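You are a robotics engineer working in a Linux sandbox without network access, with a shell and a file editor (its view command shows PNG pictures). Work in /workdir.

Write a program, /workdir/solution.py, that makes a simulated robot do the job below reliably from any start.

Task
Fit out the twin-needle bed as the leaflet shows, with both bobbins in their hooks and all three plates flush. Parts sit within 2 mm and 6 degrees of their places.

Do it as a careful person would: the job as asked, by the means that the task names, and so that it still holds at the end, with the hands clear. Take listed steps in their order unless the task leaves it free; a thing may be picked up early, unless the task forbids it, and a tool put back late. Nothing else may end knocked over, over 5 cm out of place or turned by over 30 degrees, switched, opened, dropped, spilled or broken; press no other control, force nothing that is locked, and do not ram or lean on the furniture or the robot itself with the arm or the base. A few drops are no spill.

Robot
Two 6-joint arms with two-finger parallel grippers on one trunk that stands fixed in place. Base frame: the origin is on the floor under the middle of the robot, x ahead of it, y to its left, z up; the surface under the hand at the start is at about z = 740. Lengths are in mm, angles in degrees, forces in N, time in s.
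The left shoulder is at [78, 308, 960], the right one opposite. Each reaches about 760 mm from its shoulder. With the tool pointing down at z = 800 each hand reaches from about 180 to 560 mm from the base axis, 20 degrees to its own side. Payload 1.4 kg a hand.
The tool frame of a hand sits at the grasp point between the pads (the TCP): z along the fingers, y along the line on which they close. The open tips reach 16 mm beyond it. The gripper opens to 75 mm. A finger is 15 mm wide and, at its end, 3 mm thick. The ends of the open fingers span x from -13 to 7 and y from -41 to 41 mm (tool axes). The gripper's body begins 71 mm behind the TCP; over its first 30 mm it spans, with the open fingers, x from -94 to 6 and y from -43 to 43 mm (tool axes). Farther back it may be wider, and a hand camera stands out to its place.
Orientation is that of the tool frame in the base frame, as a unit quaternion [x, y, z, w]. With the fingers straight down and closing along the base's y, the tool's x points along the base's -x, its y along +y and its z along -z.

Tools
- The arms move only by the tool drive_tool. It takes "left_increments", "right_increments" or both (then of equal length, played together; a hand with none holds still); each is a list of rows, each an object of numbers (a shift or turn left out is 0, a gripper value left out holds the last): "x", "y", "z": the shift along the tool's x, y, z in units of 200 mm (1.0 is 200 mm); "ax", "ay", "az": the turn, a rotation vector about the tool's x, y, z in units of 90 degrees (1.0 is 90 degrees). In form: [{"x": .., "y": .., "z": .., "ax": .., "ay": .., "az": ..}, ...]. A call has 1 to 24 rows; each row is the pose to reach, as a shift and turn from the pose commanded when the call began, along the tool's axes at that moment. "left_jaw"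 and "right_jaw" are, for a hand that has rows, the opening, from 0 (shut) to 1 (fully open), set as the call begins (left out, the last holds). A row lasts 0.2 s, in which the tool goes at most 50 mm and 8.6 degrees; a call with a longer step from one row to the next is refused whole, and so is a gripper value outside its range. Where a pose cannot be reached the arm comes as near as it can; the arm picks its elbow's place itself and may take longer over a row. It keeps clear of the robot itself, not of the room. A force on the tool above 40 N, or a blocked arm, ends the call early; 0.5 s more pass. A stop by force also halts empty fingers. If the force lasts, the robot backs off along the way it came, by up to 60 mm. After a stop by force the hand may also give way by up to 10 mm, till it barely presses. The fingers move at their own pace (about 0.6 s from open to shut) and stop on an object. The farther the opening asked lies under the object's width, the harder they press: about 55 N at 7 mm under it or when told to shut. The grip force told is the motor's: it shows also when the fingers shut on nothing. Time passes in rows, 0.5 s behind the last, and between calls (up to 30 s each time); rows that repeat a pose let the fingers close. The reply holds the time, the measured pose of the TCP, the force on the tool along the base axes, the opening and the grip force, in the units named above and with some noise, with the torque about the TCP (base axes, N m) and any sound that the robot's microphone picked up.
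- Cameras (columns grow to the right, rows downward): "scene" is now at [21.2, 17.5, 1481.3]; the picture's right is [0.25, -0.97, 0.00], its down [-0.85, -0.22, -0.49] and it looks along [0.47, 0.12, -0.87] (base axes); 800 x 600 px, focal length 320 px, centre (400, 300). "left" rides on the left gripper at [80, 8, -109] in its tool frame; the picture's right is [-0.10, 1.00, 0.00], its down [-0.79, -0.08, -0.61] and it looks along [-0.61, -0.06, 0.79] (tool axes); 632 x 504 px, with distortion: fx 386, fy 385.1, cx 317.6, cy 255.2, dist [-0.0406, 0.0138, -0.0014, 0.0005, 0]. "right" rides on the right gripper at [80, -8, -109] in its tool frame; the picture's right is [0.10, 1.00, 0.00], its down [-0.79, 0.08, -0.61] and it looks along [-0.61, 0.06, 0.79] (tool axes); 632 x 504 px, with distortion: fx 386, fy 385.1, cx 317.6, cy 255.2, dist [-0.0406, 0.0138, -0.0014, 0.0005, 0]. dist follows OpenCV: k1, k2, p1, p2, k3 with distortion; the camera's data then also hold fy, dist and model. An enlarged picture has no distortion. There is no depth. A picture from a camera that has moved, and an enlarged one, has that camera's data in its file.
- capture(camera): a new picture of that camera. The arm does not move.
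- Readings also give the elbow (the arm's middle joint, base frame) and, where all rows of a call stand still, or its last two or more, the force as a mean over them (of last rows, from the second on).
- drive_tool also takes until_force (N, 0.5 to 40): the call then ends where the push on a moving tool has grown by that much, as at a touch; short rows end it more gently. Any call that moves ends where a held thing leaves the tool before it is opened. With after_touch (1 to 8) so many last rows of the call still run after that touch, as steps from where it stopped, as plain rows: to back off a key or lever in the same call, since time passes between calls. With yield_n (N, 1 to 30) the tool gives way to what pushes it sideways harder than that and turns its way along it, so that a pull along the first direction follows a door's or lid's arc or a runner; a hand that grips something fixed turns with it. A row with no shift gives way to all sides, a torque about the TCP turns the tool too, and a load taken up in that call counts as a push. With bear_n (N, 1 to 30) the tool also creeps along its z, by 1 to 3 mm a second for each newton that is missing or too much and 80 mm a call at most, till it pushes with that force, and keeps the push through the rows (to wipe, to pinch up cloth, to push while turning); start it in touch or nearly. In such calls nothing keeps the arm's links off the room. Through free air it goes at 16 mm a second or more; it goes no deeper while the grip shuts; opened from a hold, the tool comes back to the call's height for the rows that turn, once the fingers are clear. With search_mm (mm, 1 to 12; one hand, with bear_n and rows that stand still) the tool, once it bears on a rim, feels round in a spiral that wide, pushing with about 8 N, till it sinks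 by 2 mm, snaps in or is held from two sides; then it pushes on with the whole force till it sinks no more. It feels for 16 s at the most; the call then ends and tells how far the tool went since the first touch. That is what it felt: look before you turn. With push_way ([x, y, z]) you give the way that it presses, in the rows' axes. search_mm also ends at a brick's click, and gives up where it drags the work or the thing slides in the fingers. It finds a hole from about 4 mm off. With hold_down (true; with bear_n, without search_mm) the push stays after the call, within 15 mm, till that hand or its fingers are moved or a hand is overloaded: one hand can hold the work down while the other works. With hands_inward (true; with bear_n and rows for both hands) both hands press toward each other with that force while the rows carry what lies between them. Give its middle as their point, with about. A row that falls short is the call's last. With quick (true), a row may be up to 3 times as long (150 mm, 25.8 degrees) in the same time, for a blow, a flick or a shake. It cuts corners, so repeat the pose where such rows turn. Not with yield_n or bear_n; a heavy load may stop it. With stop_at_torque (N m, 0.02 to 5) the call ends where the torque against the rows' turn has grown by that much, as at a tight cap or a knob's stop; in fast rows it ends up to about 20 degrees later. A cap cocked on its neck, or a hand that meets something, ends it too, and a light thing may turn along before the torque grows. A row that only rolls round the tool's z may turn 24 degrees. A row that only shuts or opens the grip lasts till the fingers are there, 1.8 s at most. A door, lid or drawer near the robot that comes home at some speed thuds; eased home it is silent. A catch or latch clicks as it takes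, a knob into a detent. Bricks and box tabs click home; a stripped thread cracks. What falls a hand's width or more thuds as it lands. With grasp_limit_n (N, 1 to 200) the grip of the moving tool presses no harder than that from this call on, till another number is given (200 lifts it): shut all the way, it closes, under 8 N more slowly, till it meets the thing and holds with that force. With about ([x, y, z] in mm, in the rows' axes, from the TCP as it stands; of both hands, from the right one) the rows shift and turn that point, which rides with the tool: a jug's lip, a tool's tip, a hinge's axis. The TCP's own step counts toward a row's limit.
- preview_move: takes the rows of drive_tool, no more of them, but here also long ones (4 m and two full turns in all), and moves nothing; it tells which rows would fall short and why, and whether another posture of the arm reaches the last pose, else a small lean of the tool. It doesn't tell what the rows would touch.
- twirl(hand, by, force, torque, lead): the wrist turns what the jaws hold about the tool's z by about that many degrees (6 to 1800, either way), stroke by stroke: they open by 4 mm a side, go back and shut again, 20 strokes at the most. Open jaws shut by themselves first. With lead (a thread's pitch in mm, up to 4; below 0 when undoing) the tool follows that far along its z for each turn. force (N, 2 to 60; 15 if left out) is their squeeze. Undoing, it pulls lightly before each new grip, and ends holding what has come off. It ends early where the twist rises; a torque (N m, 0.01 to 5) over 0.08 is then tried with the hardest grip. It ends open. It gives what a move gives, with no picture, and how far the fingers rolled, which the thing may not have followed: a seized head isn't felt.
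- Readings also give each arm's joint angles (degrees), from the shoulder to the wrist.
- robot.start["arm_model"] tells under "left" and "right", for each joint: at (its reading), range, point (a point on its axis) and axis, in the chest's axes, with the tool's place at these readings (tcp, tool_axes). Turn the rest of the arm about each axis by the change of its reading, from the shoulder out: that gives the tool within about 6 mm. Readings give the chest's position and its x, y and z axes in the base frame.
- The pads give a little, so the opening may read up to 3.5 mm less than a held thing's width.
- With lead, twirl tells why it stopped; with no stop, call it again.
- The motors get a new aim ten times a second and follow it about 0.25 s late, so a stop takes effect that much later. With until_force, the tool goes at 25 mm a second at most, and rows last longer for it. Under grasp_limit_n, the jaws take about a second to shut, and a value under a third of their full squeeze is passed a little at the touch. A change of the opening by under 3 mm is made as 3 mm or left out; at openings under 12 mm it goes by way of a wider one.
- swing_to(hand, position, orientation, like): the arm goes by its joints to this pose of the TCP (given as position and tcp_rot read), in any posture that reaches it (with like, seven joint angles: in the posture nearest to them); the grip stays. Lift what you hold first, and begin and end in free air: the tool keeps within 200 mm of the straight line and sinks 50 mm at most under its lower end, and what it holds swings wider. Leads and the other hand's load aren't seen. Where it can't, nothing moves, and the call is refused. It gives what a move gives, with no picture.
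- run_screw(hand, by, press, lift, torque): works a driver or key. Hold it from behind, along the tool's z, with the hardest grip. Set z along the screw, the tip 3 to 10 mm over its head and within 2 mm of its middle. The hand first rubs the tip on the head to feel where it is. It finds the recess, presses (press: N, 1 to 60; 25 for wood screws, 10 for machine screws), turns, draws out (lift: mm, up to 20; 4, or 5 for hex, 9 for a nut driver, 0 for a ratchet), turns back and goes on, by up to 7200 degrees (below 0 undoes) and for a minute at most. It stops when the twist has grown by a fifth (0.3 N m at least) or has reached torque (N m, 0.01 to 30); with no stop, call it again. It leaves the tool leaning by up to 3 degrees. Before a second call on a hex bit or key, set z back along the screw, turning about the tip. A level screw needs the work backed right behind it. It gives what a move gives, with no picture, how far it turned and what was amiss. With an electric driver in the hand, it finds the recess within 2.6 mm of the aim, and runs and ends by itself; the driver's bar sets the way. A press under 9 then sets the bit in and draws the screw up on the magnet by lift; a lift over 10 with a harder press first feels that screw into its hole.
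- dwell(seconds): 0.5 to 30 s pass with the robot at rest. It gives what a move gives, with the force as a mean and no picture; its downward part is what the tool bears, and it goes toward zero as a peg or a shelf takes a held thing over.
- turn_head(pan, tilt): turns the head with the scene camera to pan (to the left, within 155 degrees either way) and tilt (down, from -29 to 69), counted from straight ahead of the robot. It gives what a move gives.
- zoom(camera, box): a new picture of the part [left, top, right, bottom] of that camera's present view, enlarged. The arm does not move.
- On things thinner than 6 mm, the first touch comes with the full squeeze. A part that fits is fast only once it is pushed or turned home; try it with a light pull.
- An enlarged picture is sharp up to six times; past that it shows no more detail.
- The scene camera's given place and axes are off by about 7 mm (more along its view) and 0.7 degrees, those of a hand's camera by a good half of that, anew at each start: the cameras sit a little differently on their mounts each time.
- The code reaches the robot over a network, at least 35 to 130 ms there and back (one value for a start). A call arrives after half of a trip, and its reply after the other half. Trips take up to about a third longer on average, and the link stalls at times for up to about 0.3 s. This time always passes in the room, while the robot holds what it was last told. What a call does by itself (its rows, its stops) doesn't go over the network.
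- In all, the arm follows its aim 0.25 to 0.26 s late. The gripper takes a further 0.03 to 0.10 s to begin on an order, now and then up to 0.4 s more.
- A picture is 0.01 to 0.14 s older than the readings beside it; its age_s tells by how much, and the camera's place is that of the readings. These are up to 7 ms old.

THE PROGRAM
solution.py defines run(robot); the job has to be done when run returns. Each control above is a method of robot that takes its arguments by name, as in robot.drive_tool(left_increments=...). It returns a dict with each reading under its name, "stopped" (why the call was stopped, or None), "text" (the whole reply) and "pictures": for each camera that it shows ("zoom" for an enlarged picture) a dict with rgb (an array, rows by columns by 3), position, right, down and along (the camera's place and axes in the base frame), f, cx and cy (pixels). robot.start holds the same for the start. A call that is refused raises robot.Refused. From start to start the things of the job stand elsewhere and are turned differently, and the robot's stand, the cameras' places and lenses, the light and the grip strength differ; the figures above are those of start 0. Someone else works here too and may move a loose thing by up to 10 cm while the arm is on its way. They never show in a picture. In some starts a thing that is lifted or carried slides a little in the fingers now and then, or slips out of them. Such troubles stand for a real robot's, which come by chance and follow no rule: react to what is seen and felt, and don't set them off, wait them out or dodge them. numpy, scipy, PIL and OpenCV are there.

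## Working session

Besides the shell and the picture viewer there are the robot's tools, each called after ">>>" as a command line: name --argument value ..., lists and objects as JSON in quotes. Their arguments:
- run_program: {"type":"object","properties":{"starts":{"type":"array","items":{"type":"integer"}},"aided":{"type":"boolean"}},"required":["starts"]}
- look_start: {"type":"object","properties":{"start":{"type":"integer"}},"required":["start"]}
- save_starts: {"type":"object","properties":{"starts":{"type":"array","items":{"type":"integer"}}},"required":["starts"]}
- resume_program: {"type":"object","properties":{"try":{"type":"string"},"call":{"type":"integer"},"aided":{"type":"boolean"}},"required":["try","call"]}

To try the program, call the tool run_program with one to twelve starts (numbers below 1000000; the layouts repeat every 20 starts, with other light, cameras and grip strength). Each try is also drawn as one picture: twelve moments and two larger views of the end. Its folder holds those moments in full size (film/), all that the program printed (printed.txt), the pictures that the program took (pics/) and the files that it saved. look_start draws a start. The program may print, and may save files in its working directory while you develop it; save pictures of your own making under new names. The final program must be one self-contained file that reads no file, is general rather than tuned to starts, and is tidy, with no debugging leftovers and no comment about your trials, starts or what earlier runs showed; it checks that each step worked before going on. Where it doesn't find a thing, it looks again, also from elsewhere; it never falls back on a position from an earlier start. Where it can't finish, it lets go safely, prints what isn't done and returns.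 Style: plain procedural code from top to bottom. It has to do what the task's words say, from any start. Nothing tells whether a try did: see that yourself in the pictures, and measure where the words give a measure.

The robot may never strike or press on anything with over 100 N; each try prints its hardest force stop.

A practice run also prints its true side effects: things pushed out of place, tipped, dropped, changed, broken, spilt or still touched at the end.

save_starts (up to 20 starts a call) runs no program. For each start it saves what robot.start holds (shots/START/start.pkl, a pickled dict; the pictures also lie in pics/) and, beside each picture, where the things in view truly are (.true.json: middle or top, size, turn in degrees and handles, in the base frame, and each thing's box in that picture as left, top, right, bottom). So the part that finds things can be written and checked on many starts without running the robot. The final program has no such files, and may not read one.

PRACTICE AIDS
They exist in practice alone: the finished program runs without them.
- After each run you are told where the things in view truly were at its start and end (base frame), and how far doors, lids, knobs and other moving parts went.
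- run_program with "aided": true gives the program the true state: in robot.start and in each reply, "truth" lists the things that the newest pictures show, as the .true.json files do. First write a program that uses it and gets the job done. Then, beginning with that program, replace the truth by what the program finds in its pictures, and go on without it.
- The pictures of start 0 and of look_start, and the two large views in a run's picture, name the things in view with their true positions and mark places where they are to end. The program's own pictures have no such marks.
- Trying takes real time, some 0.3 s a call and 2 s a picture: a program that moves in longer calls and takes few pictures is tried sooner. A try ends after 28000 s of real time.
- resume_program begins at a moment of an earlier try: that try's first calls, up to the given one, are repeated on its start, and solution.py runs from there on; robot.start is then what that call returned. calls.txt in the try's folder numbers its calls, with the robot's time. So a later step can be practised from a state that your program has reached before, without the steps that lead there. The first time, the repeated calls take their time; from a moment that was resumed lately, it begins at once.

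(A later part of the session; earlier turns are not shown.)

```bash
cd /workdir && cat src/c_vision.py src/d_arm.py
```

```text
# ---------------------------------------------------------------- vision
# A view is a pinhole picture with its camera's pose.  A blocker is (solids, pose, margin):
# something that may stand between the camera and the shape that is looked for.

def view_of(picture):
    axes = np.column_stack([picture['right'], picture['down'], picture['along']])
    return {'image': cv2.GaussianBlur(np.asarray(picture['rgb'], np.float32), (0, 0), 0.6),
            'f': picture['f'], 'centre': np.array([picture['cx'], picture['cy']]) - 0.5,
            'pose': pose(Rotation.from_matrix(axes).as_matrix(), picture['position'])}


def project(view, points):
    local = (points - view['pose'][:3, 3]) @ view['pose'][:3, :3]
    return local[..., :2] / local[..., 2:].clip(1) * view['f'] + view['centre']


def on_plane(view, pixel, height):
    """The point at this height that is seen at the pixel."""
    sight = view['pose'][:3, :3] @ np.append((pixel - view['centre']) / view['f'], 1)
    return view['pose'][:3, 3] + sight * (height - view['pose'][2, 3]) / sight[2]


def scale_at(view, frame):
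    """Pixels per mm at this place."""
    return view['f'] / max(60.0, (frame[:3, 3] - view['pose'][:3, 3]) @ view['pose'][:3, 2])


def sample(view, pixels):
    pixels = pixels.astype(np.float32)
    return cv2.remap(view['image'], pixels[..., 0], pixels[..., 1], cv2.INTER_LINEAR, borderMode=cv2.BORDER_REPLICATE)


def visible_edges(view, model, frame, blockers):
    """The edge samples in sight: points, pixels, picture normals toward face one, looks."""
    eye = view['pose'][:3, 3]
    local_eye = apply(inverse(frame), eye)
    local, seen = outline(model['edges'], local_eye)
    points = apply(frame, local)
    pixels = project(view, points)
    seen &= ((pixels > 4) & (pixels < np.array(view['image'].shape[1::-1]) - 5)).all(1)
    seen[seen] = ~screened(local[seen], local_eye, model['solids'], -0.15)
    for solids, place, margin in blockers:
        back = inverse(place)
        seen[seen] = ~screened(apply(back, points[seen]), apply(back, eye), solids, margin)
    edges, points, pixels = model['edges'][seen], points[seen], pixels[seen]
    along = np.cross(edges[:, 3:6], edges[:, 6:9]) @ frame[:3, :3].T
    normals = unit(project(view, points + 0.1 * along) - pixels)[:, ::-1] * [1, -1]
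    return points, pixels, normals, edges[:, 10]


def edge_hits(view, pixels, normals, looks, reach):
    """Every edge in the picture across each sample: its offset in pixels and strength (0 to 1)."""
    steps = np.arange(-reach - 1, reach + 2)
    lines = pixels[:, None] + normals[:, None] * steps[:, None]
    strips = [sample(view, lines + side * normals[:, None, ::-1] * [1, -1]) for side in (-2, -1, 0, 1, 2)]
    profile = np.mean(strips, 0)
    slope = gaussian_filter1d(profile, 0.7, axis=1, order=1)
    signed = length(slope) * np.sign(slope.sum(2))
    trough = 2 * (np.roll(profile, 2, 1) + np.roll(profile, -2, 1) - 2 * profile).mean(2) - 2 * length(slope)
    looks = looks[:, None]
    response = np.where(looks == SEAM, trough, np.where(looks == ANY, abs(signed), looks * signed))
    before, peak, after = response[:, :-2], response[:, 1:-1], response[:, 2:]
    square = (peak - 0.4 * length(strips[-1] - strips[0])[:, 1:-1]).clip(0)
    strength = ((square - GRAIN) / (square + GRAIN)).clip(0) * (peak > before) * (peak >= after)
    return steps[1:-1] + (0.5 * (before - after) / (before - 2 * peak + after - 1e-9)).clip(-1, 1), strength


def fit(view, model, frame, expected, spread, blockers=(), reach=2.0):
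    """Draws the pose onto the picture's edges; gives the share of them that is borne out, and the pose.

    The spread tells how far the pose may differ from the expected one, along and about its own axes.
    """
    stiffness = np.diag(1 / np.square(np.asarray(spread, float)))
    widest = max(3.0, reach * scale_at(view, frame))
    support = 0.0
    for span in (widest, max(2.0, widest / 3)):
        points, pixels, normals, looks = visible_edges(view, model, frame, blockers)
        if len(points) < 20:
            return 0.0, frame
        offsets, strength = edge_hits(view, pixels, normals, looks, int(span) + 1)
        axes = frame[:3, :3].T
        motions = [*axes, *(np.radians(np.cross(axis, points - frame[:3, 3])) for axis in axes)]
        slopes = np.column_stack([((project(view, points + 0.01 * m) - pixels) * normals).sum(1) * 100 for m in motions])
        gap = inverse(frame) @ expected
        prior, step = np.concatenate([gap[:3, 3], turn_of(gap)]), np.zeros(6)
        for width in np.geomspace(span * 0.7, 0.8, 8):
            weights = strength * np.exp(-0.5 * ((offsets - (slopes @ step)[:, None]) / width) ** 2)
            best = np.arange(len(points)), weights.argmax(1)
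            weighted = slopes.T * weights[best]
            step = np.linalg.solve(weighted @ slopes + stiffness, weighted @ offsets[best] + stiffness @ prior)
            support = weights[best].mean() - (step - prior) @ stiffness @ (step - prior) / (2 * len(points))
        frame = frame @ pose(turn(step[3:]), step[:3])
    return support, frame


def edge_maps(view, cell):
    """Coarse maps of edge strength: 16 by the direction of the lighter side, then 16 regardless of it."""
    smooth = cv2.GaussianBlur(view['image'], (0, 0), 0.8)
    du, dv = cv2.Sobel(smooth, -1, 1, 0) / 8, cv2.Sobel(smooth, -1, 0, 1) / 8
    power = du ** 2 + dv ** 2
    channel = power.argmax(2)[..., None]
    angle = np.arctan2(np.take_along_axis(dv, channel, 2), np.take_along_axis(du, channel, 2))[..., 0]
    size = np.sqrt(power.sum(2))
    peaked = (size / (cv2.dilate(size, np.ones((5, 5))) + 1e-6)) ** 2
    strength = (120 * peaked * ((size - GRAIN) / (size + GRAIN)).clip(0)).astype(np.uint8)
    bins = np.floor(angle * 8 / np.pi).astype(int) % 16
    maps = np.array([cv2.dilate(strength * (bins == k), np.ones((cell + 1, cell + 1)))[::cell, ::cell] for k in range(16)])
    maps = np.maximum(maps, np.roll(maps, 1, 0))
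    maps += np.array([cv2.dilate(layer, np.ones((3, 3))) for layer in maps])
    return np.concatenate([maps, np.maximum(maps, np.roll(maps, 8, 0))])


def slide(view, model, guesses, distance, blockers=()):
    """Slides each guessed pose across the picture to where its edges match best; the best come first."""
    scale = scale_at(view, guesses[0])
    cell = max(2, round(0.8 * scale))
    radius = int(distance * scale / cell) + 1
    maps = np.pad(edge_maps(view, cell), ((0, 0), (radius, radius + 1), (radius, radius + 1)))
    windows = np.lib.stride_tricks.sliding_window_view(maps, (2 * radius + 1, 2 * radius + 1), (1, 2))
    matches = []
    for guess in guesses:
        _, pixels, normals, looks = visible_edges(view, model, guess, blockers)
        direction = np.round(np.arctan2(normals[:, 1], normals[:, 0]) * 8 / np.pi).astype(int)
        layers = (direction + 8 * (looks == DARKER)) % 16 + 16 * (abs(looks) != 1)
        columns, rows = np.round(pixels / cell).astype(int).T
        votes = windows[layers, rows, columns].sum(0, np.int32) / (len(layers) + 10)
        for _ in range(2):
            row, column = np.unravel_index(votes.argmax(), votes.shape)
            move = view['pose'][:3, :2] @ [column - radius, row - radius] * cell / scale_at(view, guess)
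            matches.append((votes.max(), shifted(guess, move)))
            votes[max(0, row - 3):row + 4, max(0, column - 3):column + 4] = 0
    return [frame for _, frame in sorted(matches, key=lambda match: -match[0])]


def best(fits):
    return max(fits, key=lambda found: found[0])


def locate(view, model, expected, spread, blockers=(), count=60):
    """Searches for the shape within about twice the spread around the expected pose."""
    steps = np.random.default_rng(0).normal(size=(count, 6)) * spread * 0.8
    guesses = [expected] + [expected @ pose(turn(step[3:]), step[:3]) for step in steps]
    starts = [expected] + slide(view, model, guesses, 3 * max(spread[:3]), blockers)[:3 + count // 20]
    return best(fit(view, model, start, expected, spread, blockers) for start in starts)


def from_above(views):
    """Joins views taken from one point into a single one that looks straight down on the table."""
    eye = views[0]['pose'][:3, 3]
    scale = 1.6
    rows, columns = np.mgrid[:int(600 * scale), :int(1150 * scale)].astype(np.float32)
    points = np.dstack([780 - rows / scale, 650 - columns / scale, 0 * rows + TABLE])
    image, total = np.zeros(points.shape, np.float32), 1e-6
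    for view in views:
        pixels = project(view, points)
        weight = np.minimum(pixels, view['image'].shape[1::-1] - pixels).min(2, keepdims=True).clip(0) ** 2
        image, total = image + weight * sample(view, pixels), total + weight
    return {'image': (image / total).astype(np.float32), 'f': scale * (eye[2] - TABLE),
            'centre': scale * np.array([650 - eye[1], 780 - eye[0]]), 'pose': pose(np.column_stack([-Y, -X, -Z]), eye)}


# ---------------------------------------------------------------- arms
# Friction holds each joint until its command lies a degree or two beyond it, so moves are worked
# out joint by joint with that much added, and at rest the command is put back on the joint.

SIDES = {'left': 1, 'right': -1}
UPPER_ARM, FOREARM, WRIST, HAND = 264.0, 252.2, 74.0, np.array([44, 0, 166.3])
LOWEST, HIGHEST = np.array([-100, -60, 8, -60, -87, -117]), np.array([100, 100, 150, 101, 87, 117])
FRICTION = np.array([0.52, 2.15, 1.05, 1.35, 1.08, 0.82])
RESTING = np.array([0, -0.27, -0.25, -0.05, 0, 0])
PULSE_GAIN = np.array([0.65, 1.1, 1.0, 0.9, 0.7, 0.72])
PULSE_SCATTER = np.array([0.15, 0.1, 0.18, 0.13, 0.08, 0.1])
STIFFNESS = np.radians([80, 80, 80, 10, 10, 10])
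BACKLASH = 0.19


def attitude(heading, lean):
    """The tool pointing down and leaning toward the heading, with its camera underneath."""
    return turn(heading * Z) @ turn(-lean * Y) @ np.diag([-1, 1, -1])


def shoulder(hand):
    return np.array([60, 300 * SIDES[hand], 960.0])


def joints_for(hand, frame):
    along = frame[:3, 2]
    wrist = apply(frame, -HAND) - shoulder(hand)
    out = unit(wrist * [1, 1, 0])
    across = np.cross(Z, out)
    link = unit(along - across * (along @ across))
    far, high = (wrist - WRIST * link) @ out - 20, (wrist - WRIST * link)[2]
    elbow = np.arccos(np.clip((far ** 2 + high ** 2 - UPPER_ARM ** 2 - FOREARM ** 2) / (2 * UPPER_ARM * FOREARM), -1, 1))
    lift = np.arctan2(far, high) - np.arctan2(FOREARM * np.sin(elbow), UPPER_ARM + FOREARM * np.cos(elbow))
    pitch = (np.arctan2(link @ out, link[2]) % (2 * np.pi)) - lift - elbow
    zero = np.cross(across, link)
    roll = np.arctan2(np.cross(zero, frame[:3, 0]) @ along, zero @ frame[:3, 0])
    return np.degrees([np.arctan2(out[1], out[0]), lift, elbow, pitch, np.arcsin(along @ across), roll])


def tool_at(hand, joints):
    frame = level(shoulder(hand))
    for angle, axis, link in zip(joints, (Z, Y, Y, Y, -X, Z), (20 * X, UPPER_ARM * Z, FOREARM * Z, WRIST * Z, 0 * Z, HAND)):
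        rotation = turn(angle * axis)
        frame = frame @ pose(rotation, rotation @ link)
    return frame


def difference(goal, frame):
    return np.concatenate([goal[:3, 3] - frame[:3, 3], turn_of(goal[:3, :3] @ frame[:3, :3].T)])


def between(start, goal, shift, swing):
    """Poses from start to goal, at most this far and this much turned from one another."""
    gap = difference(goal, start)
    count = int(max(length(gap[:3]) / shift, length(gap[3:]) / swing)) + 1
    return [pose(turn(gap[3:] * k / count) @ start[:3, :3], start[:3, 3] + gap[:3] * k / count) for k in range(1, count + 1)]


def new_arm(robot, hand):
    arm = {'robot': robot, 'hand': hand, 'friction': np.array([FRICTION, FRICTION]), 'parked': False, 'joints': np.zeros(6),
           'error': pose(turn(2.5 * Y), 0), 'lens': view_of(robot.start['pictures'][hand])}
    note(arm, robot.start)
    arm['mount'] = inverse(arm['read']) @ arm['lens']['pose']
    return arm


def bearing(hand, frame):
    out = frame[:3, 3] - shoulder(hand)
    return np.degrees(np.arctan2(out[1], out[0]))


def note(arm, reply):
    """Takes the readings; the arm follows its first motor only once the backlash is taken up."""
    hand, side = arm['hand'], SIDES[arm['hand']]
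    joints = np.delete(reply[hand + '_joint angles'], 2) * [0, 1, 1, 1, side, -side] + [0, 0, -13.76, 13.76, -90 * side, 0]
    read = pose(Rotation.from_quat(reply[hand + '_tcp_rot']).as_matrix(), reply[hand + '_position'])
    motor = bearing(hand, read) - bearing(hand, tool_at(hand, joints))
    joints[0] = np.clip(arm['joints'][0], motor - BACKLASH, motor + BACKLASH)
    arm.update(joints=joints, width=reply[hand + '_width'],
               read=level(shoulder(hand), joints[0] - motor) @ shifted(read, -shoulder(hand)))


def error_at(arm, frame):
    """The turn and shift from the tool's read pose to its true one; the turn swings with the arm."""
    swing = turn(bearing(arm['hand'], frame) * Z)
    return swing @ arm['error'][:3, :3] @ swing.T, arm['error'][:3, 3], swing


def tool(arm):
    rotation, shift, _ = error_at(arm, arm['read'])
    return pose(rotation @ arm['read'][:3, :3], arm['read'][:3, 3] + shift)


def as_read(arm, frame):
    rotation, shift, _ = error_at(arm, frame)
    return pose(rotation.T @ frame[:3, :3], frame[:3, 3] - shift)


def anchor(arm, seen, known):
    """Corrects the arm's readings so that a thing seen by its camera comes to lie where it is known to be."""
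    true, swing = known @ inverse(seen) @ tool(arm), error_at(arm, arm['read'])[2]
    gap = difference(true, arm['read'])
    arm['error'] = pose(turn(swing.T @ gap[3:]), gap[:3])


def swing_to(arm, frame):
    orientation = Rotation.from_matrix(frame[:3, :3]).as_quat()
    note(arm, arm['robot'].swing_to(hand=arm['hand'], position=frame[:3, 3].tolist(), orientation=orientation.tolist()))
    arm['aim'] = frame


def play(arm, commands, opening=None, **options):
    """Commands these joint angles row by row; tells whether all rows ran."""
    hand, aims = arm['hand'], [arm['aim']]
    for joints in commands:
        aims += between(aims[-1], tool_at(hand, np.clip(joints + RESTING, LOWEST, HIGHEST)), 49, 8.4)
    if opening is not None:
        options[hand + '_jaw'] = float(min(1, opening / 75))
    for first in range(1, len(aims), 24):
        steps = [inverse(arm['aim']) @ aim for aim in aims[first:first + 24]]
        rows = [dict(zip(('x', 'y', 'z', 'ax', 'ay', 'az'), np.append(step[:3, 3] / 200, turn_of(step) / 90).tolist()))
                for step in steps]
        reply = arm['robot'].drive_tool(**{hand + '_increments': rows}, **options)
        note(arm, reply)
        arm['aim'] = aims[first + len(rows) - 1]
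        if reply['stopped']:
            swing_to(arm, arm['read'])
            return False
    return True


def travel(arm, goals, pace=25, opening=None):
    """Moves the tool in straight lines through the goals, by so many mm a row."""
    path = [arm['read']]
    for goal in goals:
        path += between(path[-1], as_read(arm, goal), pace, pace / 4)
    joints = np.array([joints_for(arm['hand'], frame) for frame in path])
    steps = np.diff(joints, axis=0)
    commands = joints[1:] + 0.9 * FRICTION * np.clip(steps / (0.002 * pace), -1, 1)
    arm['parked'] = False
    return play(arm, [*commands, commands[-1], commands[-1], commands[-1], joints[-1]], opening)


def set_jaws(arm, opening, **options):
    return play(arm, [arm['joints']] * 7, opening, **options)


def levers(arm, held):
    """How a frame that rides with the tool shifts and turns for one degree of each joint."""
    frames = [tool_at(arm['hand'], arm['joints'] + step) @ held for step in (np.zeros(6), *np.eye(6))]
    return np.column_stack([difference(frame, frames[0]) for frame in frames[1:]])


def pulse(arm, step):
    """Moves some joints by a little, and learns their friction from how far they went."""
    before, way = arm['joints'], ((step > 0).astype(int), np.arange(6))
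    push = before + np.sign(step) * arm['friction'][way] + step / PULSE_GAIN
    if not play(arm, [before, push, push, before + step]):
        return False
    short = np.sign(step) * (before + step - arm['joints'])
    arm['friction'][way] += 0.5 * np.clip(short, -0.4, 0.4) / (1 + 2 * step ** 2)
    arm['friction'] = np.clip(arm['friction'], 0.6 * FRICTION, 1.5 * FRICTION)
    return True


def weighting(arm, held, tolerance):
    """Turns a miss into tolerances; a miss in height is counted along the shoulder's arc."""
    arc, shear = levers(arm, held)[:3, 1], np.eye(6)
    shear[:2, 2] = -arc[:2] / arc[2]
    return shear / np.array(tolerance, float)[:, None]


def miss(arm, held, goal, tolerance):
    return abs(weighting(arm, held, tolerance) @ difference(goal, tool(arm) @ held)).max()


def settle(arm, held, goal, tolerance):
    """Brings a frame that rides with the tool to the goal, stirring as few joints as will do."""
    for _ in range(8):
        weights = weighting(arm, held, tolerance)
        gap, slopes = weights @ difference(goal, tool(arm) @ held), weights @ levers(arm, held)
        if abs(gap).max() < 0.8:
            break
        choices = []
        for code in range(1, 64):
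            used = slopes * (code >> np.arange(6) & 1)
            power = (used ** 2).sum(0)
            step = np.linalg.solve(used.T @ used + np.diag(0.002 * power + 1e-6), used.T @ gap)
            scatter = power @ (0.5 * PULSE_SCATTER ** 2 + 0.002 * step ** 2)
            choices.append((((gap - used @ step) ** 2).sum() + scatter, code, step))
        step = min(choices)[2]
        if not pulse(arm, step / max(1, abs(step).max() / 2.5)):
            return False
    return True


def sink(arm, held, depth):
    """Lowers the tool by the shoulder alone, so that friction keeps the other joints in line."""
    rate = -levers(arm, held)[2, 1]
    pushes = np.linspace(0, depth / rate, int(abs(depth) / 1.5) + 2) + np.sign(depth) * arm['friction'][int(depth > 0), 1]
    return play(arm, [arm['joints'] + push * np.eye(6)[1] for push in (*pushes, pushes[-1], depth / rate)])


def wiggle(arm, held, force):
    """Bears on the held part with this force (N) and rocks the joints free of their friction."""
    push = np.degrees(levers(arm, held)[:3].T) @ force / 1000 / STIFFNESS
    rocking = np.sign(np.sin(np.outer(np.arange(18) + 0.5, np.pi / np.array([3, 9, 3, 2, 3, 2.5]))))
    rocking[:, 1] = 1
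    commands = [arm['joints'] + push * min(1, (k + 1) / 4) + FRICTION * way for k, way in enumerate(rocking)]
    return play(arm, commands) and play(arm, [arm['joints']])


def park(arm):
    if not arm['parked']:
        side, here = SIDES[arm['hand']], tool(arm)
        travel(arm, [shifted(here, max(0, 880 - here[2, 3]) * Z), pose(attitude(20 * side, 14), [310, 430 * side, 960])], 32)
        arm['parked'] = True
```

```bash
cd /workdir && cat src/e_task.py
```

```text
# ---------------------------------------------------------------- looking

def zoom_on(robot, camera, lens, point, span):
    """An enlarged view about so many mm wide around the point; the lens is the camera's whole view."""
    size = np.array(lens['image'].shape[1::-1])
    half = size / 2 * min(1, span * scale_at(lens, level(point)) / size[0])
    middle = np.clip(project(lens, np.array(point, float)), half, size - half)
    corners = np.round(np.append(middle - half, middle + half)).astype(int).tolist()
    return view_of(robot.zoom(camera=camera, box=corners)['pictures']['zoom'])


def look(arm, point, span):
    camera = tool(arm) @ arm['mount']
    return dict(zoom_on(arm['robot'], arm['hand'], dict(arm['lens'], pose=camera), point, span), pose=camera)


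def fingers(arm):
    return finger_shape(arm['width'])['solids'], tool(arm), 1.0


def close_up(arm, part, place, extra=0):
    return look(arm, apply(place, 5 * Z), 36 + 1.5 * part['radius'] + extra)


def bed_and_parts(job):
    return [(BED['solids'], job['bed'], 0)] + [(part['solids'], job['bed'] @ seat, 0) for part, seat in job['fitted']]


def over_bed(job, place, margin=0):
    return (abs((inverse(job['bed']) @ place)[:2, 3]) < np.add([80, 125], margin)).all()


def survey(job):
    """Takes a view of the whole table with the head camera, levelled by the bed."""
    robot = job['robot']
    for arm in job['arms']:
        park(arm)
    lens = view_of(robot.capture(camera='scene')['pictures']['scene'])
    view = from_above([zoom_on(robot, 'scene', lens, [x, y, TABLE], 480) for x in (340, 600) for y in (-270, 70, 410)])
    guesses = [level([x, y, BED_TOP], yaw) for x in (450, 620) for y in (-70, 100, 270) for yaw in np.arange(-9, 10, 1.5)]
    support, bed = best(fit(view, BED, guess, guess, [20, 20, 20, 2, 2, 3], reach=4)
                        for guess in slide(view, BED, guesses, 90)[:5])
    if support < 0.3:
        return False
    sight = bed[:3, 3] - view['pose'][:3, 3]
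    job.setdefault('bed', level(bed[:3, 3] + sight * (BED_TOP - bed[2, 3]) / sight[2], yaw_of(bed)))
    job.setdefault('levelling', job['bed'] @ inverse(bed))
    job['view'] = dict(view, pose=job['levelling'] @ view['pose'])
    return True


def colour_fits(view, part, frame):
    spots = np.outer(np.linspace(-6, 6, 5), X)
    if part is BOBBIN:
        toward = unit(apply(inverse(frame), view['pose'][:3, 3]) * [1, 1, 0])
        spots = 12 * toward + 5 * Z + np.outer(np.linspace(-4, 4, 5), np.cross(Z, toward))
    elif part is PLATE:
        spots = np.array([[x, y, 4] for x in (-29, 29) for y in (-10, 0, 10)])
    else:
        spots += (16 if part is COVER else 9) * Z
    red, green, blue = np.median(sample(view, project(view, apply(frame, spots))[None])[0], 0)
    if part is BOBBIN:
        return red > 2.2 * blue
    if part is PLATE:
        return red > 1.25 * blue or green > 235
    if part is GUIDE:
        return blue > 1.45 * red
    return green < 170 and 0.8 * red < blue < 1.45 * red


def find_upright(job, part):
    """The poses of the parts of this kind that stand upright around the bed."""
    view = job['view']
    spots = [apply(job['bed'], [x, y, TABLE + 12 - BED_TOP]) for x in (-280, -130, 20) for y in range(-400, 360, 150)]
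    starts, places = [], []
    for guess in slide(view, part, [level(spot, yaw) for spot in spots for yaw in range(0, part['period'], 6)], 80)[:400]:
        if len(starts) < 12 and sum(length(guess[:3, 3] - other[:3, 3]) < 15 for other in starts) < 3:
            on_bed = over_bed(job, level(on_plane(view, project(view, guess[:3, 3]), BED_TOP)))
            starts += [guess] if colour_fits(view, part, guess) and not on_bed else []
    for support, frame in sorted((fit(view, part, start, start, [20, 20, 6, 2, 2, 10]) for start in starts),
                                 key=lambda found: -found[0]):
        if support > 0.48 and all(length(frame[:3, 3] - other[:3, 3]) > 24 for other in places):
            places.append(level(frame[:3, 3], yaw_of(frame)))
    return places


def find_moved(job, part, before):
    """The pose of a part that lies, any way up, where the table has changed since the view before."""
    view, random = job['view'], np.random.default_rng(0)
    change = np.log((view['image'] + 25) / (before['image'] + 25))
    changed = length(cv2.GaussianBlur(change - np.median(change, (0, 1)), (0, 0), 1.5)) > 0.25
    changed = cv2.dilate(cv2.erode(changed.astype(np.uint8), np.ones((6, 6))), np.ones((15, 15)))
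    _, _, sizes, middles = cv2.connectedComponentsWithStats(changed)
    found = [(0.36, None)]
    for pixel in middles[np.argsort(-sizes[:, cv2.CC_STAT_AREA])[1:7]]:
        high = level(on_plane(view, pixel, BED_TOP - 4))
        spot = high[:3, 3] if over_bed(job, high) else on_plane(view, pixel, TABLE + 12)
        if -430 < spot[1] - job['bed'][1, 3] < 330:
            guesses = [level(spot, random.uniform(0, 360)) @ pose(turn(random.normal(size=3) * tilt) @ turn(roll * X), 0)
                       @ level(-5 * Z) for roll in (0, 0, 90, -90, 180) for tilt in (0, 10, 20, 30) for _ in range(120)]
            starts = slide(dict(view, image=view['image'] - before['image']), part, guesses, part['radius'])[:30]
            found += [fit(view, part, start, start, [6, 6, 6, 8, 8, 8]) for start in starts]
    return [place for place in best(found)[1:] if place is not None]


def see_bed(job, arm, point, blockers=(), search=False):
    """Fits the bed in a hand's view around the point and corrects the arm by it; tells whether it was seen."""
    bed, view = job['bed'], look(arm, point, 300 if search else 180)
    blockers = [*blockers, fingers(arm), *bed_and_parts(job)[1:]]
    support, seen = (0, bed) if search else fit(view, BED, bed, bed, [3, 3, 3, 1, 1, 1], blockers)
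    if support < 0.55:
        support, seen = locate(view, BED, bed, [7, 7, 7, 2, 2, 2] if search else [3, 3, 3, 0.7, 0.7, 0.7], blockers, 200)
        support, seen = locate(view, BED, seen, [3, 3, 2, 0.7, 0.7, 0.7], blockers)
    if support > 0.4:
        anchor(arm, seen, bed)
    return support > 0.4


def see_held(arm, part, held):
    """The held part's pose in the tool from a close view, or None if it is not seen there."""
    expected = tool(arm) @ held
    view = close_up(arm, part, expected)
    support, seen = locate(view, part, expected, [1.5, 1.5, 1.5, 2, 2, 2], [fingers(arm)])
    if support < 0.42:
        support, seen = best([(support, seen), locate(view, part, expected, [4, 4, 4, 6, 6, 6], [fingers(arm)], 400)])
    return inverse(tool(arm)) @ seen if support > 0.3 else None


def calibrate(job, arm):
    """Finds from the fingers where the hand's camera truly sits, and from the bed how the arm errs."""
    side = SIDES[arm['hand']]
    for x, y, lean in ((-70, 40, 22), (-100, 90, 26), (-60, 0, 30)):
        move_over(job, arm, job['bed'] @ pose(attitude(-20 * side, lean), [x, y * side, 70]), 75)
        support, seen = locate(look(arm, tool(arm)[:3, 3], 170), finger_shape(arm['width']), tool(arm), [4, 4, 4, 0.4, 0.4, 0.4])
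        if support > 0.55:
            arm['mount'] = inverse(seen) @ tool(arm) @ arm['mount']
            if see_bed(job, arm, job['bed'][:3, 3], search=True):
                return True
    return False


# ---------------------------------------------------------------- planning

def grasp_in(grip, lean):
    """The part's pose in the tool that holds it by this grip, leaning so far."""
    return inverse(grip @ pose(attitude(0, lean), -attitude(0, lean) @ [2.5, 0, 15.5]))


def hand_points(opening):
    """Points on the outside of the fingers and the gripper's body, in tool axes."""
    half = [[x, opening / 2 + y, z] for back, y, z in ((-5, 3, 16), (-14, 5, 4), (-23, 7, -8), (-41, 17, -34))
            for x in (7, (7 + back) / 2, back)] + [[8, 70, -56], [-94, 70, -71]]
    return np.vstack([half, np.multiply(half, [1, -1, 1])])


def strain(job, arm, frame, opening):
    """How awkward this tool pose is for the arm; infinite where it cannot be had."""
    lean, roll = np.degrees(np.arcsin(-frame[2, :2].clip(-1, 1)))
    if frame[2, 2] > -0.5 or lean < -34:
        return np.inf
    for height in (40, 0):
        joints = joints_for(arm['hand'], as_read(arm, shifted(frame, height * Z)))
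        if (joints < LOWEST + 8).any() or (joints > HIGHEST - 8).any():
            return np.inf
    points = apply(inverse(job['bed']) @ frame, np.vstack([arm['mount'][:3, 3], hand_points(opening)]))
    room = clearance(points, BED['solids'])
    if room[0] < 26 or points[0, 2] < TABLE + 40 - BED_TOP or points[1:, 2].min() < frame[2, 3] - BED_TOP - 36:
        return np.inf
    return (max(0, 58 - joints[2]) ** 2 / 16 + 0.2 * abs(joints[4]) + 0.03 * abs(joints[5]) + abs(roll)
            + abs(lean - 14) / 2 + max(0, lean - 30) ** 2 / 8 + 6 * (1 - room[1:]).clip(0).sum())


def easiest(job, arm, part, place, held, width):
    """The least strain over the ways round in which the part looks the same, and that pose of it."""
    ways = [place @ level(0, yaw) for yaw in range(0, 360, part['period'])]
    if part is BOBBIN or part is PLATE:
        ways += [way @ pose(turn(180 * X), part['edges'][:, 2].max() * Z) for way in ways]
    return min(((strain(job, arm, way @ inverse(held), width + 7), way) for way in ways), key=lambda way: way[0])


def plan_carry(job, part, source, seat):
    """The easiest way for one hand to bring the part from the source into its seat."""
    plans = []
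    for arm in job['arms']:
        for width, grip in part['grips']:
            for lean in range(14, 47, 4):
                held = grasp_in(grip, lean)
                (first, start), (second, end) = (easiest(job, arm, part, place, held, width) for place in (source, seat))
                plans.append(dict(cost=first + second, arm=arm, width=width, held=held, source=start, target=end, direct=True))
    return min(plans, key=lambda plan: plan['cost'])


def free_spot(job):
    """A bare place on the table before the bed that both hands reach."""
    view = job['view']
    spots = np.array([[x, y, TABLE] for x in range(310, int(job['bed'][0, 3]) - 140, 10) for y in range(-120, 200, 10)])
    smooth = cv2.GaussianBlur(view['image'], (0, 0), 2) + 1
    tint = smooth / smooth.sum(2, keepdims=True)
    columns, rows = project(view, spots).astype(int).T
    bare = length(tint - np.median(tint[rows, columns], 0)) < 0.03
    room = cv2.distanceTransform(bare.astype(np.uint8), cv2.DIST_L2, 5)[rows, columns] / scale_at(view, level(spots[0]))
    return spots[np.argmax(room.clip(0, 70) - 0.1 * length(spots[:, :2] - [370, 20]))]


def plan_set_down(job, part, source, seat):
    """The best way to set the part down on the table, for the other hand or to bring it upright."""
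    onward = [plan_carry(job, part, level(job['spot'], yaw), seat)['cost'] for yaw in range(0, part['period'], 15)]
    plan = {'cost': np.inf}
    for arm in job['arms']:
        ends = [pose(attitude(heading, lean), job['spot'] + 18 * Z)
                for heading in range(-135, 136, 15) for lean in (-30, -10, 14, 22, 30, 38)]
        ends = [(effort, end) for end in ends for effort in [strain(job, arm, end, 50)] if effort < np.inf]
        for width, grip in part['grips'] + part['spare_grips']:
            for lean in range(-178, 180, 8):
                held = grasp_in(grip, lean)
                first, start = easiest(job, arm, part, source, held, width)
                for effort, end in ends if first < np.inf else []:
                    lying = end @ held
                    quarters, rest = round(tilt_of(lying) / 90), abs(wrap(tilt_of(lying), 90))
                    if rest > 27 or (quarters == 1 and abs(lying[2, 1]) < 0.8):
                        continue
                    later = 400 * quarters + 60 * lying[0, 2] if quarters else onward[round(yaw_of(lying) / 15) % len(onward)]
                    cost = first + effort / 2 + rest + later + 15
                    if cost < plan['cost']:
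                        plan = dict(cost=cost, arm=arm, width=width, held=held, source=start, direct=False,
                                    target=pose(lying[:3, :3], job['spot']))
    return plan


def plan_move(job, part, places, seat):
    plan = min((plan_carry(job, part, place, seat) for place in places), key=lambda plan: plan['cost'])
    others = [plan_set_down(job, part, place, seat) for place in places if plan['cost'] > 60]
    return min([plan] + others, key=lambda plan: plan['cost'])


# ---------------------------------------------------------------- handling

def move_over(job, arm, goal, opening=None):
    """Lifts the empty hand clear of everything, crosses to the goal and comes down to it."""
    for other in job['arms']:
        if other is not arm:
            park(other)
    here = tool(arm)
    height = max(BED_TOP + 50, goal[2, 3])
    return travel(arm, [shifted(here, max(0, height - here[2, 3]) * Z), shifted(goal, (height - goal[2, 3]) * Z), goal],
                  opening=opening)


def way_out(job, part, place):
    """Waypoints from over a place to the table before the bed, low and clear of the bed's opening."""
    x, y, _ = (inverse(job['bed']) @ place)[:3, 3]
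    front, low, high = -100 - part['radius'], TABLE + 40 - BED_TOP, 18
    if over_bed(job, place):
        return [[x, y, high], [front, y, high], [front, y, low]]
    if x > front and abs(y) > 125:
        return [[x, y, low], [front, np.sign(y) * (145 + part['radius']), low]]
    return [[x, y, low]]


def carry(job, arm, part, held, target):
    """Carries the held part to just over the target."""
    here = tool(arm) @ held
    path = way_out(job, part, here) + way_out(job, part, target)[::-1]
    if over_bed(job, here) and over_bed(job, target):
        path = [path[0], path[-1]]
    frames = [pose((target if k else here)[:3, :3], point) for k, point in enumerate(apply(job['bed'], path))]
    return travel(arm, [shifted(frame, -(part['edges'][:, :3] @ frame[2, :3]).min() * Z) @ inverse(held) for frame in frames], 16)


def holding(plan):
    return abs(plan['arm']['width'] - plan['width'] + 1) < 4


def examine(job, part, plan, fallen):
    """Looks at the part from just over it; gives its pose, or None."""
    arm, place = plan['arm'], plan['source']
    hover = shifted(place @ inverse(plan['held']), 40 * Z)
    if over_bed(job, place):
        hover[2, 3] = max(hover[2, 3], BED_TOP + 45)
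    move_over(job, arm, hover, 75)
    if over_bed(job, place) and not see_bed(job, arm, place[:3, 3], [(part['solids'], place, 2)], search=True):
        return None
    view, blockers = close_up(arm, part, place, 70), [fingers(arm)] + bed_and_parts(job)
    found = [locate(view, part, place, [9, 9, 7, 2.5, 2.5, 3], blockers, 150)]
    if fallen:
        for roll in (0, 90, 180, 270):
            rolled = place @ pose(turn(roll * X), 5 * Z) @ level(-5 * Z)
            found.append(locate(view, part, rolled, [8, 8, 8, 10, 10, 10], blockers, 500))
    support, seen = best(found)
    return seen if support > 0.38 else None


def levelled(job, arm, seen):
    """A part that seems nearly level off the bed is level, and the arm is corrected by it."""
    if tilt_of(seen) > 4 or over_bed(job, seen):
        return seen
    place = level(seen[:3, 3], yaw_of(seen))
    anchor(arm, seen, place)
    return place


def let_go(arm, opening):
    set_jaws(arm, opening)
    travel(arm, [shifted(tool(arm), 22 * Z)], 3)


def pick(job, part, plan):
    """Grasps and lifts the part; gives its pose in the tool, or None."""
    arm, held, place = plan['arm'], plan['held'], plan['source']
    opening = plan['width'] + (9 if over_bed(job, place, 45) else 22)
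    across = (place @ inverse(held))[:3, 1]
    up, tolerance = unit(Z - across * across[2]), np.array([1.6, 1.4, 1.1, 2.5, 2.5, 2.5])
    for height in (17, 2, 0, 0, 0):
        if height:
            travel(arm, [shifted(place @ inverse(held), height * up)], 4 + height / 4, opening)
        if height < 3:
            settle(arm, held, place, tolerance)
        support, seen = locate(close_up(arm, part, place), part, place, [2, 2, 2, 1.5, 1.5, 1.5],
                               [fingers(arm)] + bed_and_parts(job))
        if support > 0.33:
            place = levelled(job, arm, seen)
        elif height > 3:
            return None
        if miss(arm, held, place, tolerance) < 1.2:
            break
    if miss(arm, held, place, tolerance) < 3.5:
        if part is PLATE:
            sink(arm, held, 4)
        held = inverse(tool(arm)) @ place
        set_jaws(arm, 0, grasp_limit_n=40)
        held = see_held(arm, part, held) if holding(plan) else None
        if held is not None and travel(arm, [shifted(tool(arm), 12 * Z)], 4) and holding(plan):
            return held
    let_go(arm, opening)
    return None


def put_down(job, part, plan, held):
    """Leaves the held part on the table; gives where, if it stands upright there."""
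    arm, target = plan['arm'], pose(plan['target'][:3, :3], job['spot'])
    if not (carry(job, arm, part, held, target) and travel(arm, [shifted(tool(arm), -28 * Z)], 6) and holding(plan)):
        return None
    for _ in range(5):
        height = tool(arm)[2, 3]
        sink(arm, held, 9)
        if height - tool(arm)[2, 3] < 4:
            break
    place = tool(arm) @ held
    let_go(arm, plan['width'] + 20)
    return level([*place[:2, 3], TABLE], yaw_of(place)) if tilt_of(place) < 12 else None


def watch(job, part, plan, held, search=False):
    """Sees both the held part and the bed; gives the part's pose in the tool, or None.

    A picture tells a part's distance least well, so that is kept unless the part has slid.
    """
    arm = plan['arm']
    seen = see_held(arm, part, held) if holding(plan) else None
    if seen is None:
        return None
    eye = arm['mount'][:3, 3]
    kept = pose(seen[:3, :3], eye + unit(seen[:3, 3] - eye) * length(held[:3, 3] - eye))
    held = kept if length(kept[:3, 3] - held[:3, 3]) < 0.7 and not search else seen
    here = tool(arm) @ held
    return held if see_bed(job, arm, here[:3, 3], [(part['solids'], here, 1.5)], search) else None


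def standing_out(arm, part, place, seat):
    """How far the part's highest point lies over its seat, allowing for doubt about its distance."""
    sight = unit((place - tool(arm) @ arm['mount'])[:3, 3])
    place = shifted(place, sight * np.clip((seat - place)[:2, 3] @ sight[:2] / (1 - sight[2] ** 2), -2.5, 2.5))
    gaps = apply(place, part['edges'][:, :3]) - apply(seat, part['edges'][:, :3])
    return abs(gaps[:, 2]).max() if length(gaps[:, :2].mean(0)) < 1.6 else np.inf


def line_up(job, part, plan, held, entry):
    """Steers the held part to just over the entry; gives its pose in the tool, or None."""
    arm, tolerance = plan['arm'], [0.8 if part['depth'] < 5 else 0.45, 0.4, 1.3, *part['slack']]
    arc = levers(arm, held)[:3, 1]
    goal = shifted(entry, 2.8 * arc / arc[2])
    for _ in range(6):
        settle(arm, held, goal, tolerance)
        held = watch(job, part, plan, held)
        if held is None or miss(arm, held, goal, tolerance) < 1.1:
            break
    return held


def insert(job, part, plan, held):
    """Brings the held part into its seat; tells whether it went in.

    A plate enters with one far corner first and is pushed into that corner.  A part that lands on
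    its pins is known to be at their height, which tells its distance for the next attempt.
    """
    arm, seat = plan['arm'], plan['target']
    held = watch(job, part, plan, held, search=True) if carry(job, arm, part, held, seat) else None
    if held is None:
        return False
    corner, entry = np.zeros(3), shifted(seat, part['depth'] * Z)
    if part is PLATE or part is COVER:
        corner = job['bed'][:3, :3] @ [1, -0.4 * SIDES[arm['hand']], 0]
        entry = pose(turn(np.cross(Z, 2.4 * corner)) @ seat[:3, :3], entry[:3, 3] - corner * [1.2, 0.8, 0] + 0.8 * Z)
    travel(arm, [shifted(entry @ inverse(held), 6 * Z)], 4)
    for _ in range(6):
        held = line_up(job, part, plan, held, entry)
        if held is None:
            return False
        sink(arm, held, (tool(arm) @ held)[2, 3] - seat[2, 3] + 1)
        for force in (1.6, 2.6, 3.6, 0):
            held = watch(job, part, plan, held)
            if held is None:
                return False
            if standing_out(arm, part, tool(arm) @ held, seat) < 0.5 * part['depth']:
                return True
            gap = difference(seat, tool(arm) @ held)
            if not corner.any():
                sight = (held - arm['mount'])[:3, 3]
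                held = shifted(held, sight * np.clip(gap[2] + part['depth'], -1.2, 1.2) / (tool(arm)[2, :3] @ sight))
                gap = difference(seat, tool(arm) @ held)
            if not force or length(gap[:2] - 1.5 * corner[:2]) > 1 + 2.5 * length(corner):
                break
            wiggle(arm, held, force * (corner if corner.any() else 0.6 * unit(gap[:3] * [1, 1, 0])) - (1.2 + force / 2) * Z)
        sink(arm, held, -6)
    return False


def inspect(job, arm, part, seat):
    """Where the part lies that was let go at this seat, or None if it is not seen near it."""
    if not see_bed(job, arm, seat[:3, 3], [(part['solids'], seat, 0)]):
        return None
    support, seen = locate(close_up(arm, part, seat), part, seat, [2, 2, 2, 2, 2, 2], [fingers(arm)] + bed_and_parts(job))
    return seen if support > 0.35 else None


def approach(job, part, places, seat, fallen):
    """Brings a hand over one of the parts; gives a plan that rests on its own view of it, or None."""
    plan = plan_move(job, part, places, seat)
    for _ in range(3):
        place = examine(job, part, plan, fallen) if plan['cost'] < np.inf else None
        if place is None:
            return None
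        arm, plan = plan['arm'], plan_move(job, part, [levelled(job, plan['arm'], place)], seat)
        if plan['cost'] < np.inf and plan['arm'] is arm:
            if length(difference(plan['source'] @ inverse(plan['held']), tool(arm))[3:]) < 25:
                return plan
    return None


def install(job, part, seat):
    """Fetches a part of this kind and fits it, looking for it again wherever it is lost."""
    survey(job)
    before, job['spot'] = job['view'], free_spot(job)
    places, fallen = find_upright(job, part), False
    for _ in range(9):
        if not places and survey(job):
            places, fallen = find_moved(job, part, before) or find_upright(job, part), True
        plan = approach(job, part, places, seat, fallen) if places else None
        held, place = plan and pick(job, part, plan), None
        if held is not None and plan['direct'] and insert(job, part, plan, held):
            let_go(plan['arm'], plan['width'] + part['release'])
        elif held is not None and holding(plan):
            place = put_down(job, part, plan, held)
        if held is not None and over_bed(job, tool(plan['arm'])):
            place = inspect(job, plan['arm'], part, plan['target'])
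            if place is not None and standing_out(plan['arm'], part, place, plan['target']) < 1.2:
                return True
        places = [] if place is None else [place]
    return False


def run(robot):
    job = {'robot': robot, 'arms': [new_arm(robot, hand) for hand in SIDES], 'fitted': []}
    for arm in job['arms']:
        swing_to(arm, arm['read'])
    robot.turn_head(pan=0, tilt=58)
    if survey(job) and all(calibrate(job, arm) for arm in job['arms']):
        for part, seat in STEPS:
            if not install(job, part, job['bed'] @ seat):
                break
            job['fitted'].append((part, seat))
    for arm in job['arms']:
        park(arm)
    missing = [part['name'] for part, _ in STEPS[len(job['fitted']):]]
    print('Not fitted: ' + ', '.join(missing) if missing else 'The bed is fitted out.')
```

```bash
cd /workdir && ls runs runs/014* | head -60; cat tr.sh tt.sh dev/sm.py dev/ed.py dev/show.py dev/lib.py; ls dev
```

```text
runs:
002_start0
003_start0
004_start0
005_start0
005_start1
006_start0
007_start0
007_start1
007_start2
007_start3
007_start4
007_start5
007_start6
007_start7
007_start8
007_start9
008_start10
008_start11
008_start12
008_start13
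008_start14
008_start15
008_start16
008_start17
008_start18
008_start19
009_start2
009_start3
010_start18
011_start18
011_start4
012_start0
012_start5
013_start0
013_start18
014_start20
014_start24
014_start32
014_start38

runs/014_start20:
calls.txt
film
film.png
pics
printed.txt
solution.py
trace.pkl
trace.txt

runs/014_start24:
calls.txt
film
film.png
pics
printed.txt
solution.py
trace.pkl
trace.txt
d=$(ls -d /workdir/runs/*_start$1 | tail -1); grep -E "${2:-INSTALL|PICK|picked None|inserted|inspect|sink|wiggle|!!|wall|Error}" $d/trace.txt | sed 's/  */ /g; s/\[ /[/g; s/ \]/]/g; s/; the commanded pose.*//' | sed "s,^ *, ," | cut -c1-170
sh /workdir/tr.sh $1 "${4:-#.*(plate|cover|guide|dog|bobbin)|watch|sink|wiggle|jaws| out |miss}" | awk -v a=$2 -v b=$3 '$1>=a&&$1<=b' | cut -d" " -f2,4- | sed 's/pic [0-9]* sup //; s/loc //; s/throat //; s/hook //; s/edge //'
import sys,glob,re
for s in sys.argv[1:]:
    d=sorted(glob.glob(f'/workdir/runs/*_start{s}'))[-1];o=f'{s}:';last=0
    for l in open(d+'/trace.txt'):
        w=l.split()
        if 'INSTALL' in l: o+=f'\n  {w[0]} {w[-1][:3]} '
        elif 'PICK' in l: m=re.search(r'(left|right).*lean (\d+).*\[.* (\d+)\.\] .*tilt (\d+)',l);o+=f" {m[1][0].upper()}{m[2]}{'*' if m[3]=='740' else ''}{'t'+m[4] if int(m[4])>4 else ''}:"
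        elif 'picked None' in l: o+='x'
        elif 'examined' in l and 'None' in l: o+=' e?'
        elif 'found' in l and l.strip().endswith('[]'): o+=' f?'
        elif ' sink ' in l and float(w[3])>4.01 and float(w[3])!=9: o+='s'
        elif ' wiggle ' in l: o+='w'
        elif 'watch None' in l: o+='?'
        elif 'inserted' in l: o+='+' if 'True' in l else '-'
        elif 'left the tool' in l: o+=f' DROP@{w[0]} '
        elif '!!' in l: o+=f' !!@{w[0]} '
        elif 'Error' in l: o+=l
        elif 'wall' in l: o+=f'\n  end {w[0]} calls {w[1]}s '+' '.join(w[2:])
    print(o.replace('\n ',' |') if len(sys.argv)>5 else o)
import glob
def rep(old,new,n=1):
    hits=[(f,open(f).read()) for f in glob.glob('/workdir/src/*.py')+['/workdir/dev/tail.py']];c=sum(s.count(old) for f,s in hits)
    assert c==n or (n==0 and c),(c,old)
    for f,s in hits:
        if old in s: open(f,'w').write(s.replace(old,new))
def func(name,new):
    import re
    for f in glob.glob('/workdir/src/*.py'):
        s=open(f).read();m=re.search(r'^def '+name+r'\(.*?(?=\n\n\n|\n?\Z)',s,re.S|re.M)
        if m: open(f,'w').write((s[:m.start()]+new.strip('\n')+s[m.end():]).replace('\n\n\n\n\n\n','\n\n\n'));return
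    assert 0,name
from lib import *
import sys
F=trace(sys.argv[1])['fits'];ids=[int(a) for a in sys.argv[2:]]
sheet([draw(getview(F[i]),[(MODELS[F[i]['model']],F[i]['seen'],F[i]['blockers'])]) for i in ids],min(3,len(ids)),labels=ids,scale=.85 if len(ids)>3 else 1)
import glob,time
from u import sheet,survey,pickle
for f in sorted(glob.glob('/workdir/src/[a-y]_*.py')): exec(compile(open(f).read(),f,'exec'))
def draw(view,items,z=1,im=None,gamma=.8):
    if im is None: im=cv2.resize((255*(view['image'].clip(0,255)/255.)**gamma).astype('u1'),None,fx=z,fy=z,interpolation=cv2.INTER_CUBIC)
    for k,(model,frame,*b) in enumerate(items):
        _,px,n,l=visible_edges(view,model,frame,b[0] if b else ())
        for q in (px+.5)*z-.5: cv2.circle(im,(int(q[0]*8),int(q[1]*8)),7,[(255,0,0),(0,255,0),(0,128,255),(255,0,255)][k%4],-1,cv2.LINE_AA,3)
    return im
def bundle(make,par,free,groups,frames,expected,spread,rounds=(6,4,3,2),stiff=.3):
    """groups: list of list of (view,arg,blockers)"""
    for span in rounds:
        n=len(free);N=n+6*len(frames);Js=[];O=[];S=[]
        for g,(G,F) in enumerate(zip(groups,frames)):
            for v,arg,bl in G:
                m=make(par,arg);pts,px,nr,lk=visible_edges(v,m,F,bl);eye=apply(inverse(F),v['pose'][:3,3])
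                if len(pts)<5: continue
                allp=apply(F,outline(m['edges'],eye)[0]);idx=length(pts[:,None]-allp).argmin(1)
                J=np.zeros((len(pts),N))
                for j,k in enumerate(free):
                    q=dict(par);q[k]+=.01;J[:,j]=((project(v,apply(F,outline(make(q,arg)['edges'],eye)[0][idx]))-px)*nr).sum(1)*100
                ax=F[:3,:3].T
                for j,mo in enumerate([*ax,*(np.radians(np.cross(a,pts-F[:3,3])) for a in ax)]): J[:,n+6*g+j]=((project(v,pts+.01*mo)-px)*nr).sum(1)*100
                o,s=edge_hits(v,px,nr,lk,span+1);Js.append(J);O.append(o);S.append(s)
        J=np.vstack(Js);O=np.vstack(O);S=np.vstack(S);K=np.diag([stiff]*n+list(1/np.square(spread))*len(frames));x=np.zeros(N)
        pr=np.concatenate([np.zeros(n)]+[np.r_[(inverse(F)@E)[:3,3],turn_of(inverse(F)@E)] for F,E in zip(frames,expected)])
        for w in np.geomspace(span*.7,max(.8,span/3),6):
            W=S*np.exp(-.5*((O-(J@x)[:,None])/w)**2);b=np.arange(len(W)),W.argmax(1);A=J.T*W[b];x=np.linalg.solve(A@J+K,A@O[b]+K@pr)
        for k,v in zip(free,x): par[k]+=v
        frames=[F@pose(turn(x[n+6*g+3:n+6*g+6]),x[n+6*g:n+6*g+3]) for g,F in enumerate(frames)]
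    print('support',round(W[b].mean(),3),'med',round(np.median(abs(O[b]-J@x)),2),{k:round(float(par[k]),2) for k in free})
    return frames
MODELS={m.get('name','bed'):m for m in(BED,BOBBIN,DOG,PLATE,COVER,GUIDE)};MODELS['fingers']=finger_shape(75)
def rundir(s): return sorted(glob.glob(f'/workdir/runs/*{s}' if '_' in str(s) else f'/workdir/runs/*_start{s}'))[-1]
def trace(s):
    d=rundir(s);T=pickle.load(open(d+'/trace.pkl','rb'))
    P=dict(zip([int(l.split()[0])+1 for l in open(d+'/calls.txt') if l.split()[-1]=='zoom'],sorted(glob.glob(d+'/pics/*_zoom.png'),key=lambda p:int(p.split('/')[-1].split('_')[0]))))
    for k,f in enumerate(T['fits']): f['path']=P.get(f['pic']);f['id']=(d[14:],k)
    return T
def getview(f): return dict(f['view'],image=cv2.GaussianBlur(cv2.imread(f['path'])[:,:,::-1].astype('f4'),(0,0),.6))
base0.py
bed.pkl
bedgeo.py
beds.pkl
ed.py
geo.py
geo2.py
lib.py
mk.py
ortho.py
show.py
sm.py
t1.py
t10.py
t11.py
t12.py
t2.py
t20.py
t21.py
t22.py
t3.py
t4.py
t5.py
t6.py
t7.py
t8.py
t9.py
tail.py
u.py
```

```bash
cd /workdir && python dev/sm.py 38 24 20 32 | cut -c1-400; cat runs/014_start38/printed.txt | head -30; ls start0/pics; cat start0/pics/*.true.json 2>/dev/null | head -c 3000; ls shots | head -30
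```

```text
38:
  20 bob  L18:s+
  59 bob  L30:s+
  100 dog  L18:s+
  140 pla  L18:swwwswwwsww+
  390 cov  L22:swwwswwwsww+
  512 cov  L18:swwwswwwswwwswwwswwwswww+
  718 gui  L14:s+
  end 768 calls 1040s wall 1115 cpu 71
24:
  20 bob  R14*: L18:s+
  81 bob  R34:s+
  117 dog  R14*: L22:ss+
  187 pla  L22:swwwswwwswwwswwwswwwswww- L22:sw+
  465 cov  L30:swws+ L30:swwwsswwswwswww- L30:swwswwsww- L30:swwwsw+
  1423 cov  L22:www+ L22:sswwwswwwwww- L18:swww+
  2064 gui  L26:s+
  end 2109 calls 2741s wall 2887 cpu 121
20:
  26 bob  L34:s+
  70 bob  R14*: e? L30:s+
  151 dog  L30:s+
  194 pla  L26:swwwswwwswwwswwwswwwswww- L26:sw+
  502 cov  L30:swwswwswwswwswwsww- L30:swwswwswwswwswwsww- L30:?- L30:swwwswwwwwwswwwswwwswww- L30: DROP@1307 - L146*t178:x L146*t178:x L146*t178:x R146*t180:x
  end 1523 calls 2049s wall 2173 cpu 156
32:
  21 bob  R14*: L34:sss+
  159 bob  R34:s+
  223 dog  f? R14*: L38: !!@279 s+
  304 pla  L42:swwwswwwswwwswwwwwwswww- L38:sw+
  675 cov  L14*: R34:sww+
  795 cov  L22*: L34:swwwswwwswwwswwwswwwswww- L34:swwwswwwswwwswwwswwwswww- L34:swwwswwwswwwswwwswwwswww- L34:sww+ L38:swww+
  2279 gui  R26:ssssss- R30:ssssss- R30:ssssss- R30:ssssss- R30:ssssss- R30:ssssss- R30:swwwsssss- R30:ssssss- R30:sssswwws-
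  end 6122 calls 7603s wall 7791 cpu 278
The bed is fitted out.
000_left.json
000_left.png
000_right.json
000_right.png
000_scene.json
000_scene.png
0
1
10
11
12
13
14
15
16
17
18
19
2
3
4
5
6
7
8
9
```

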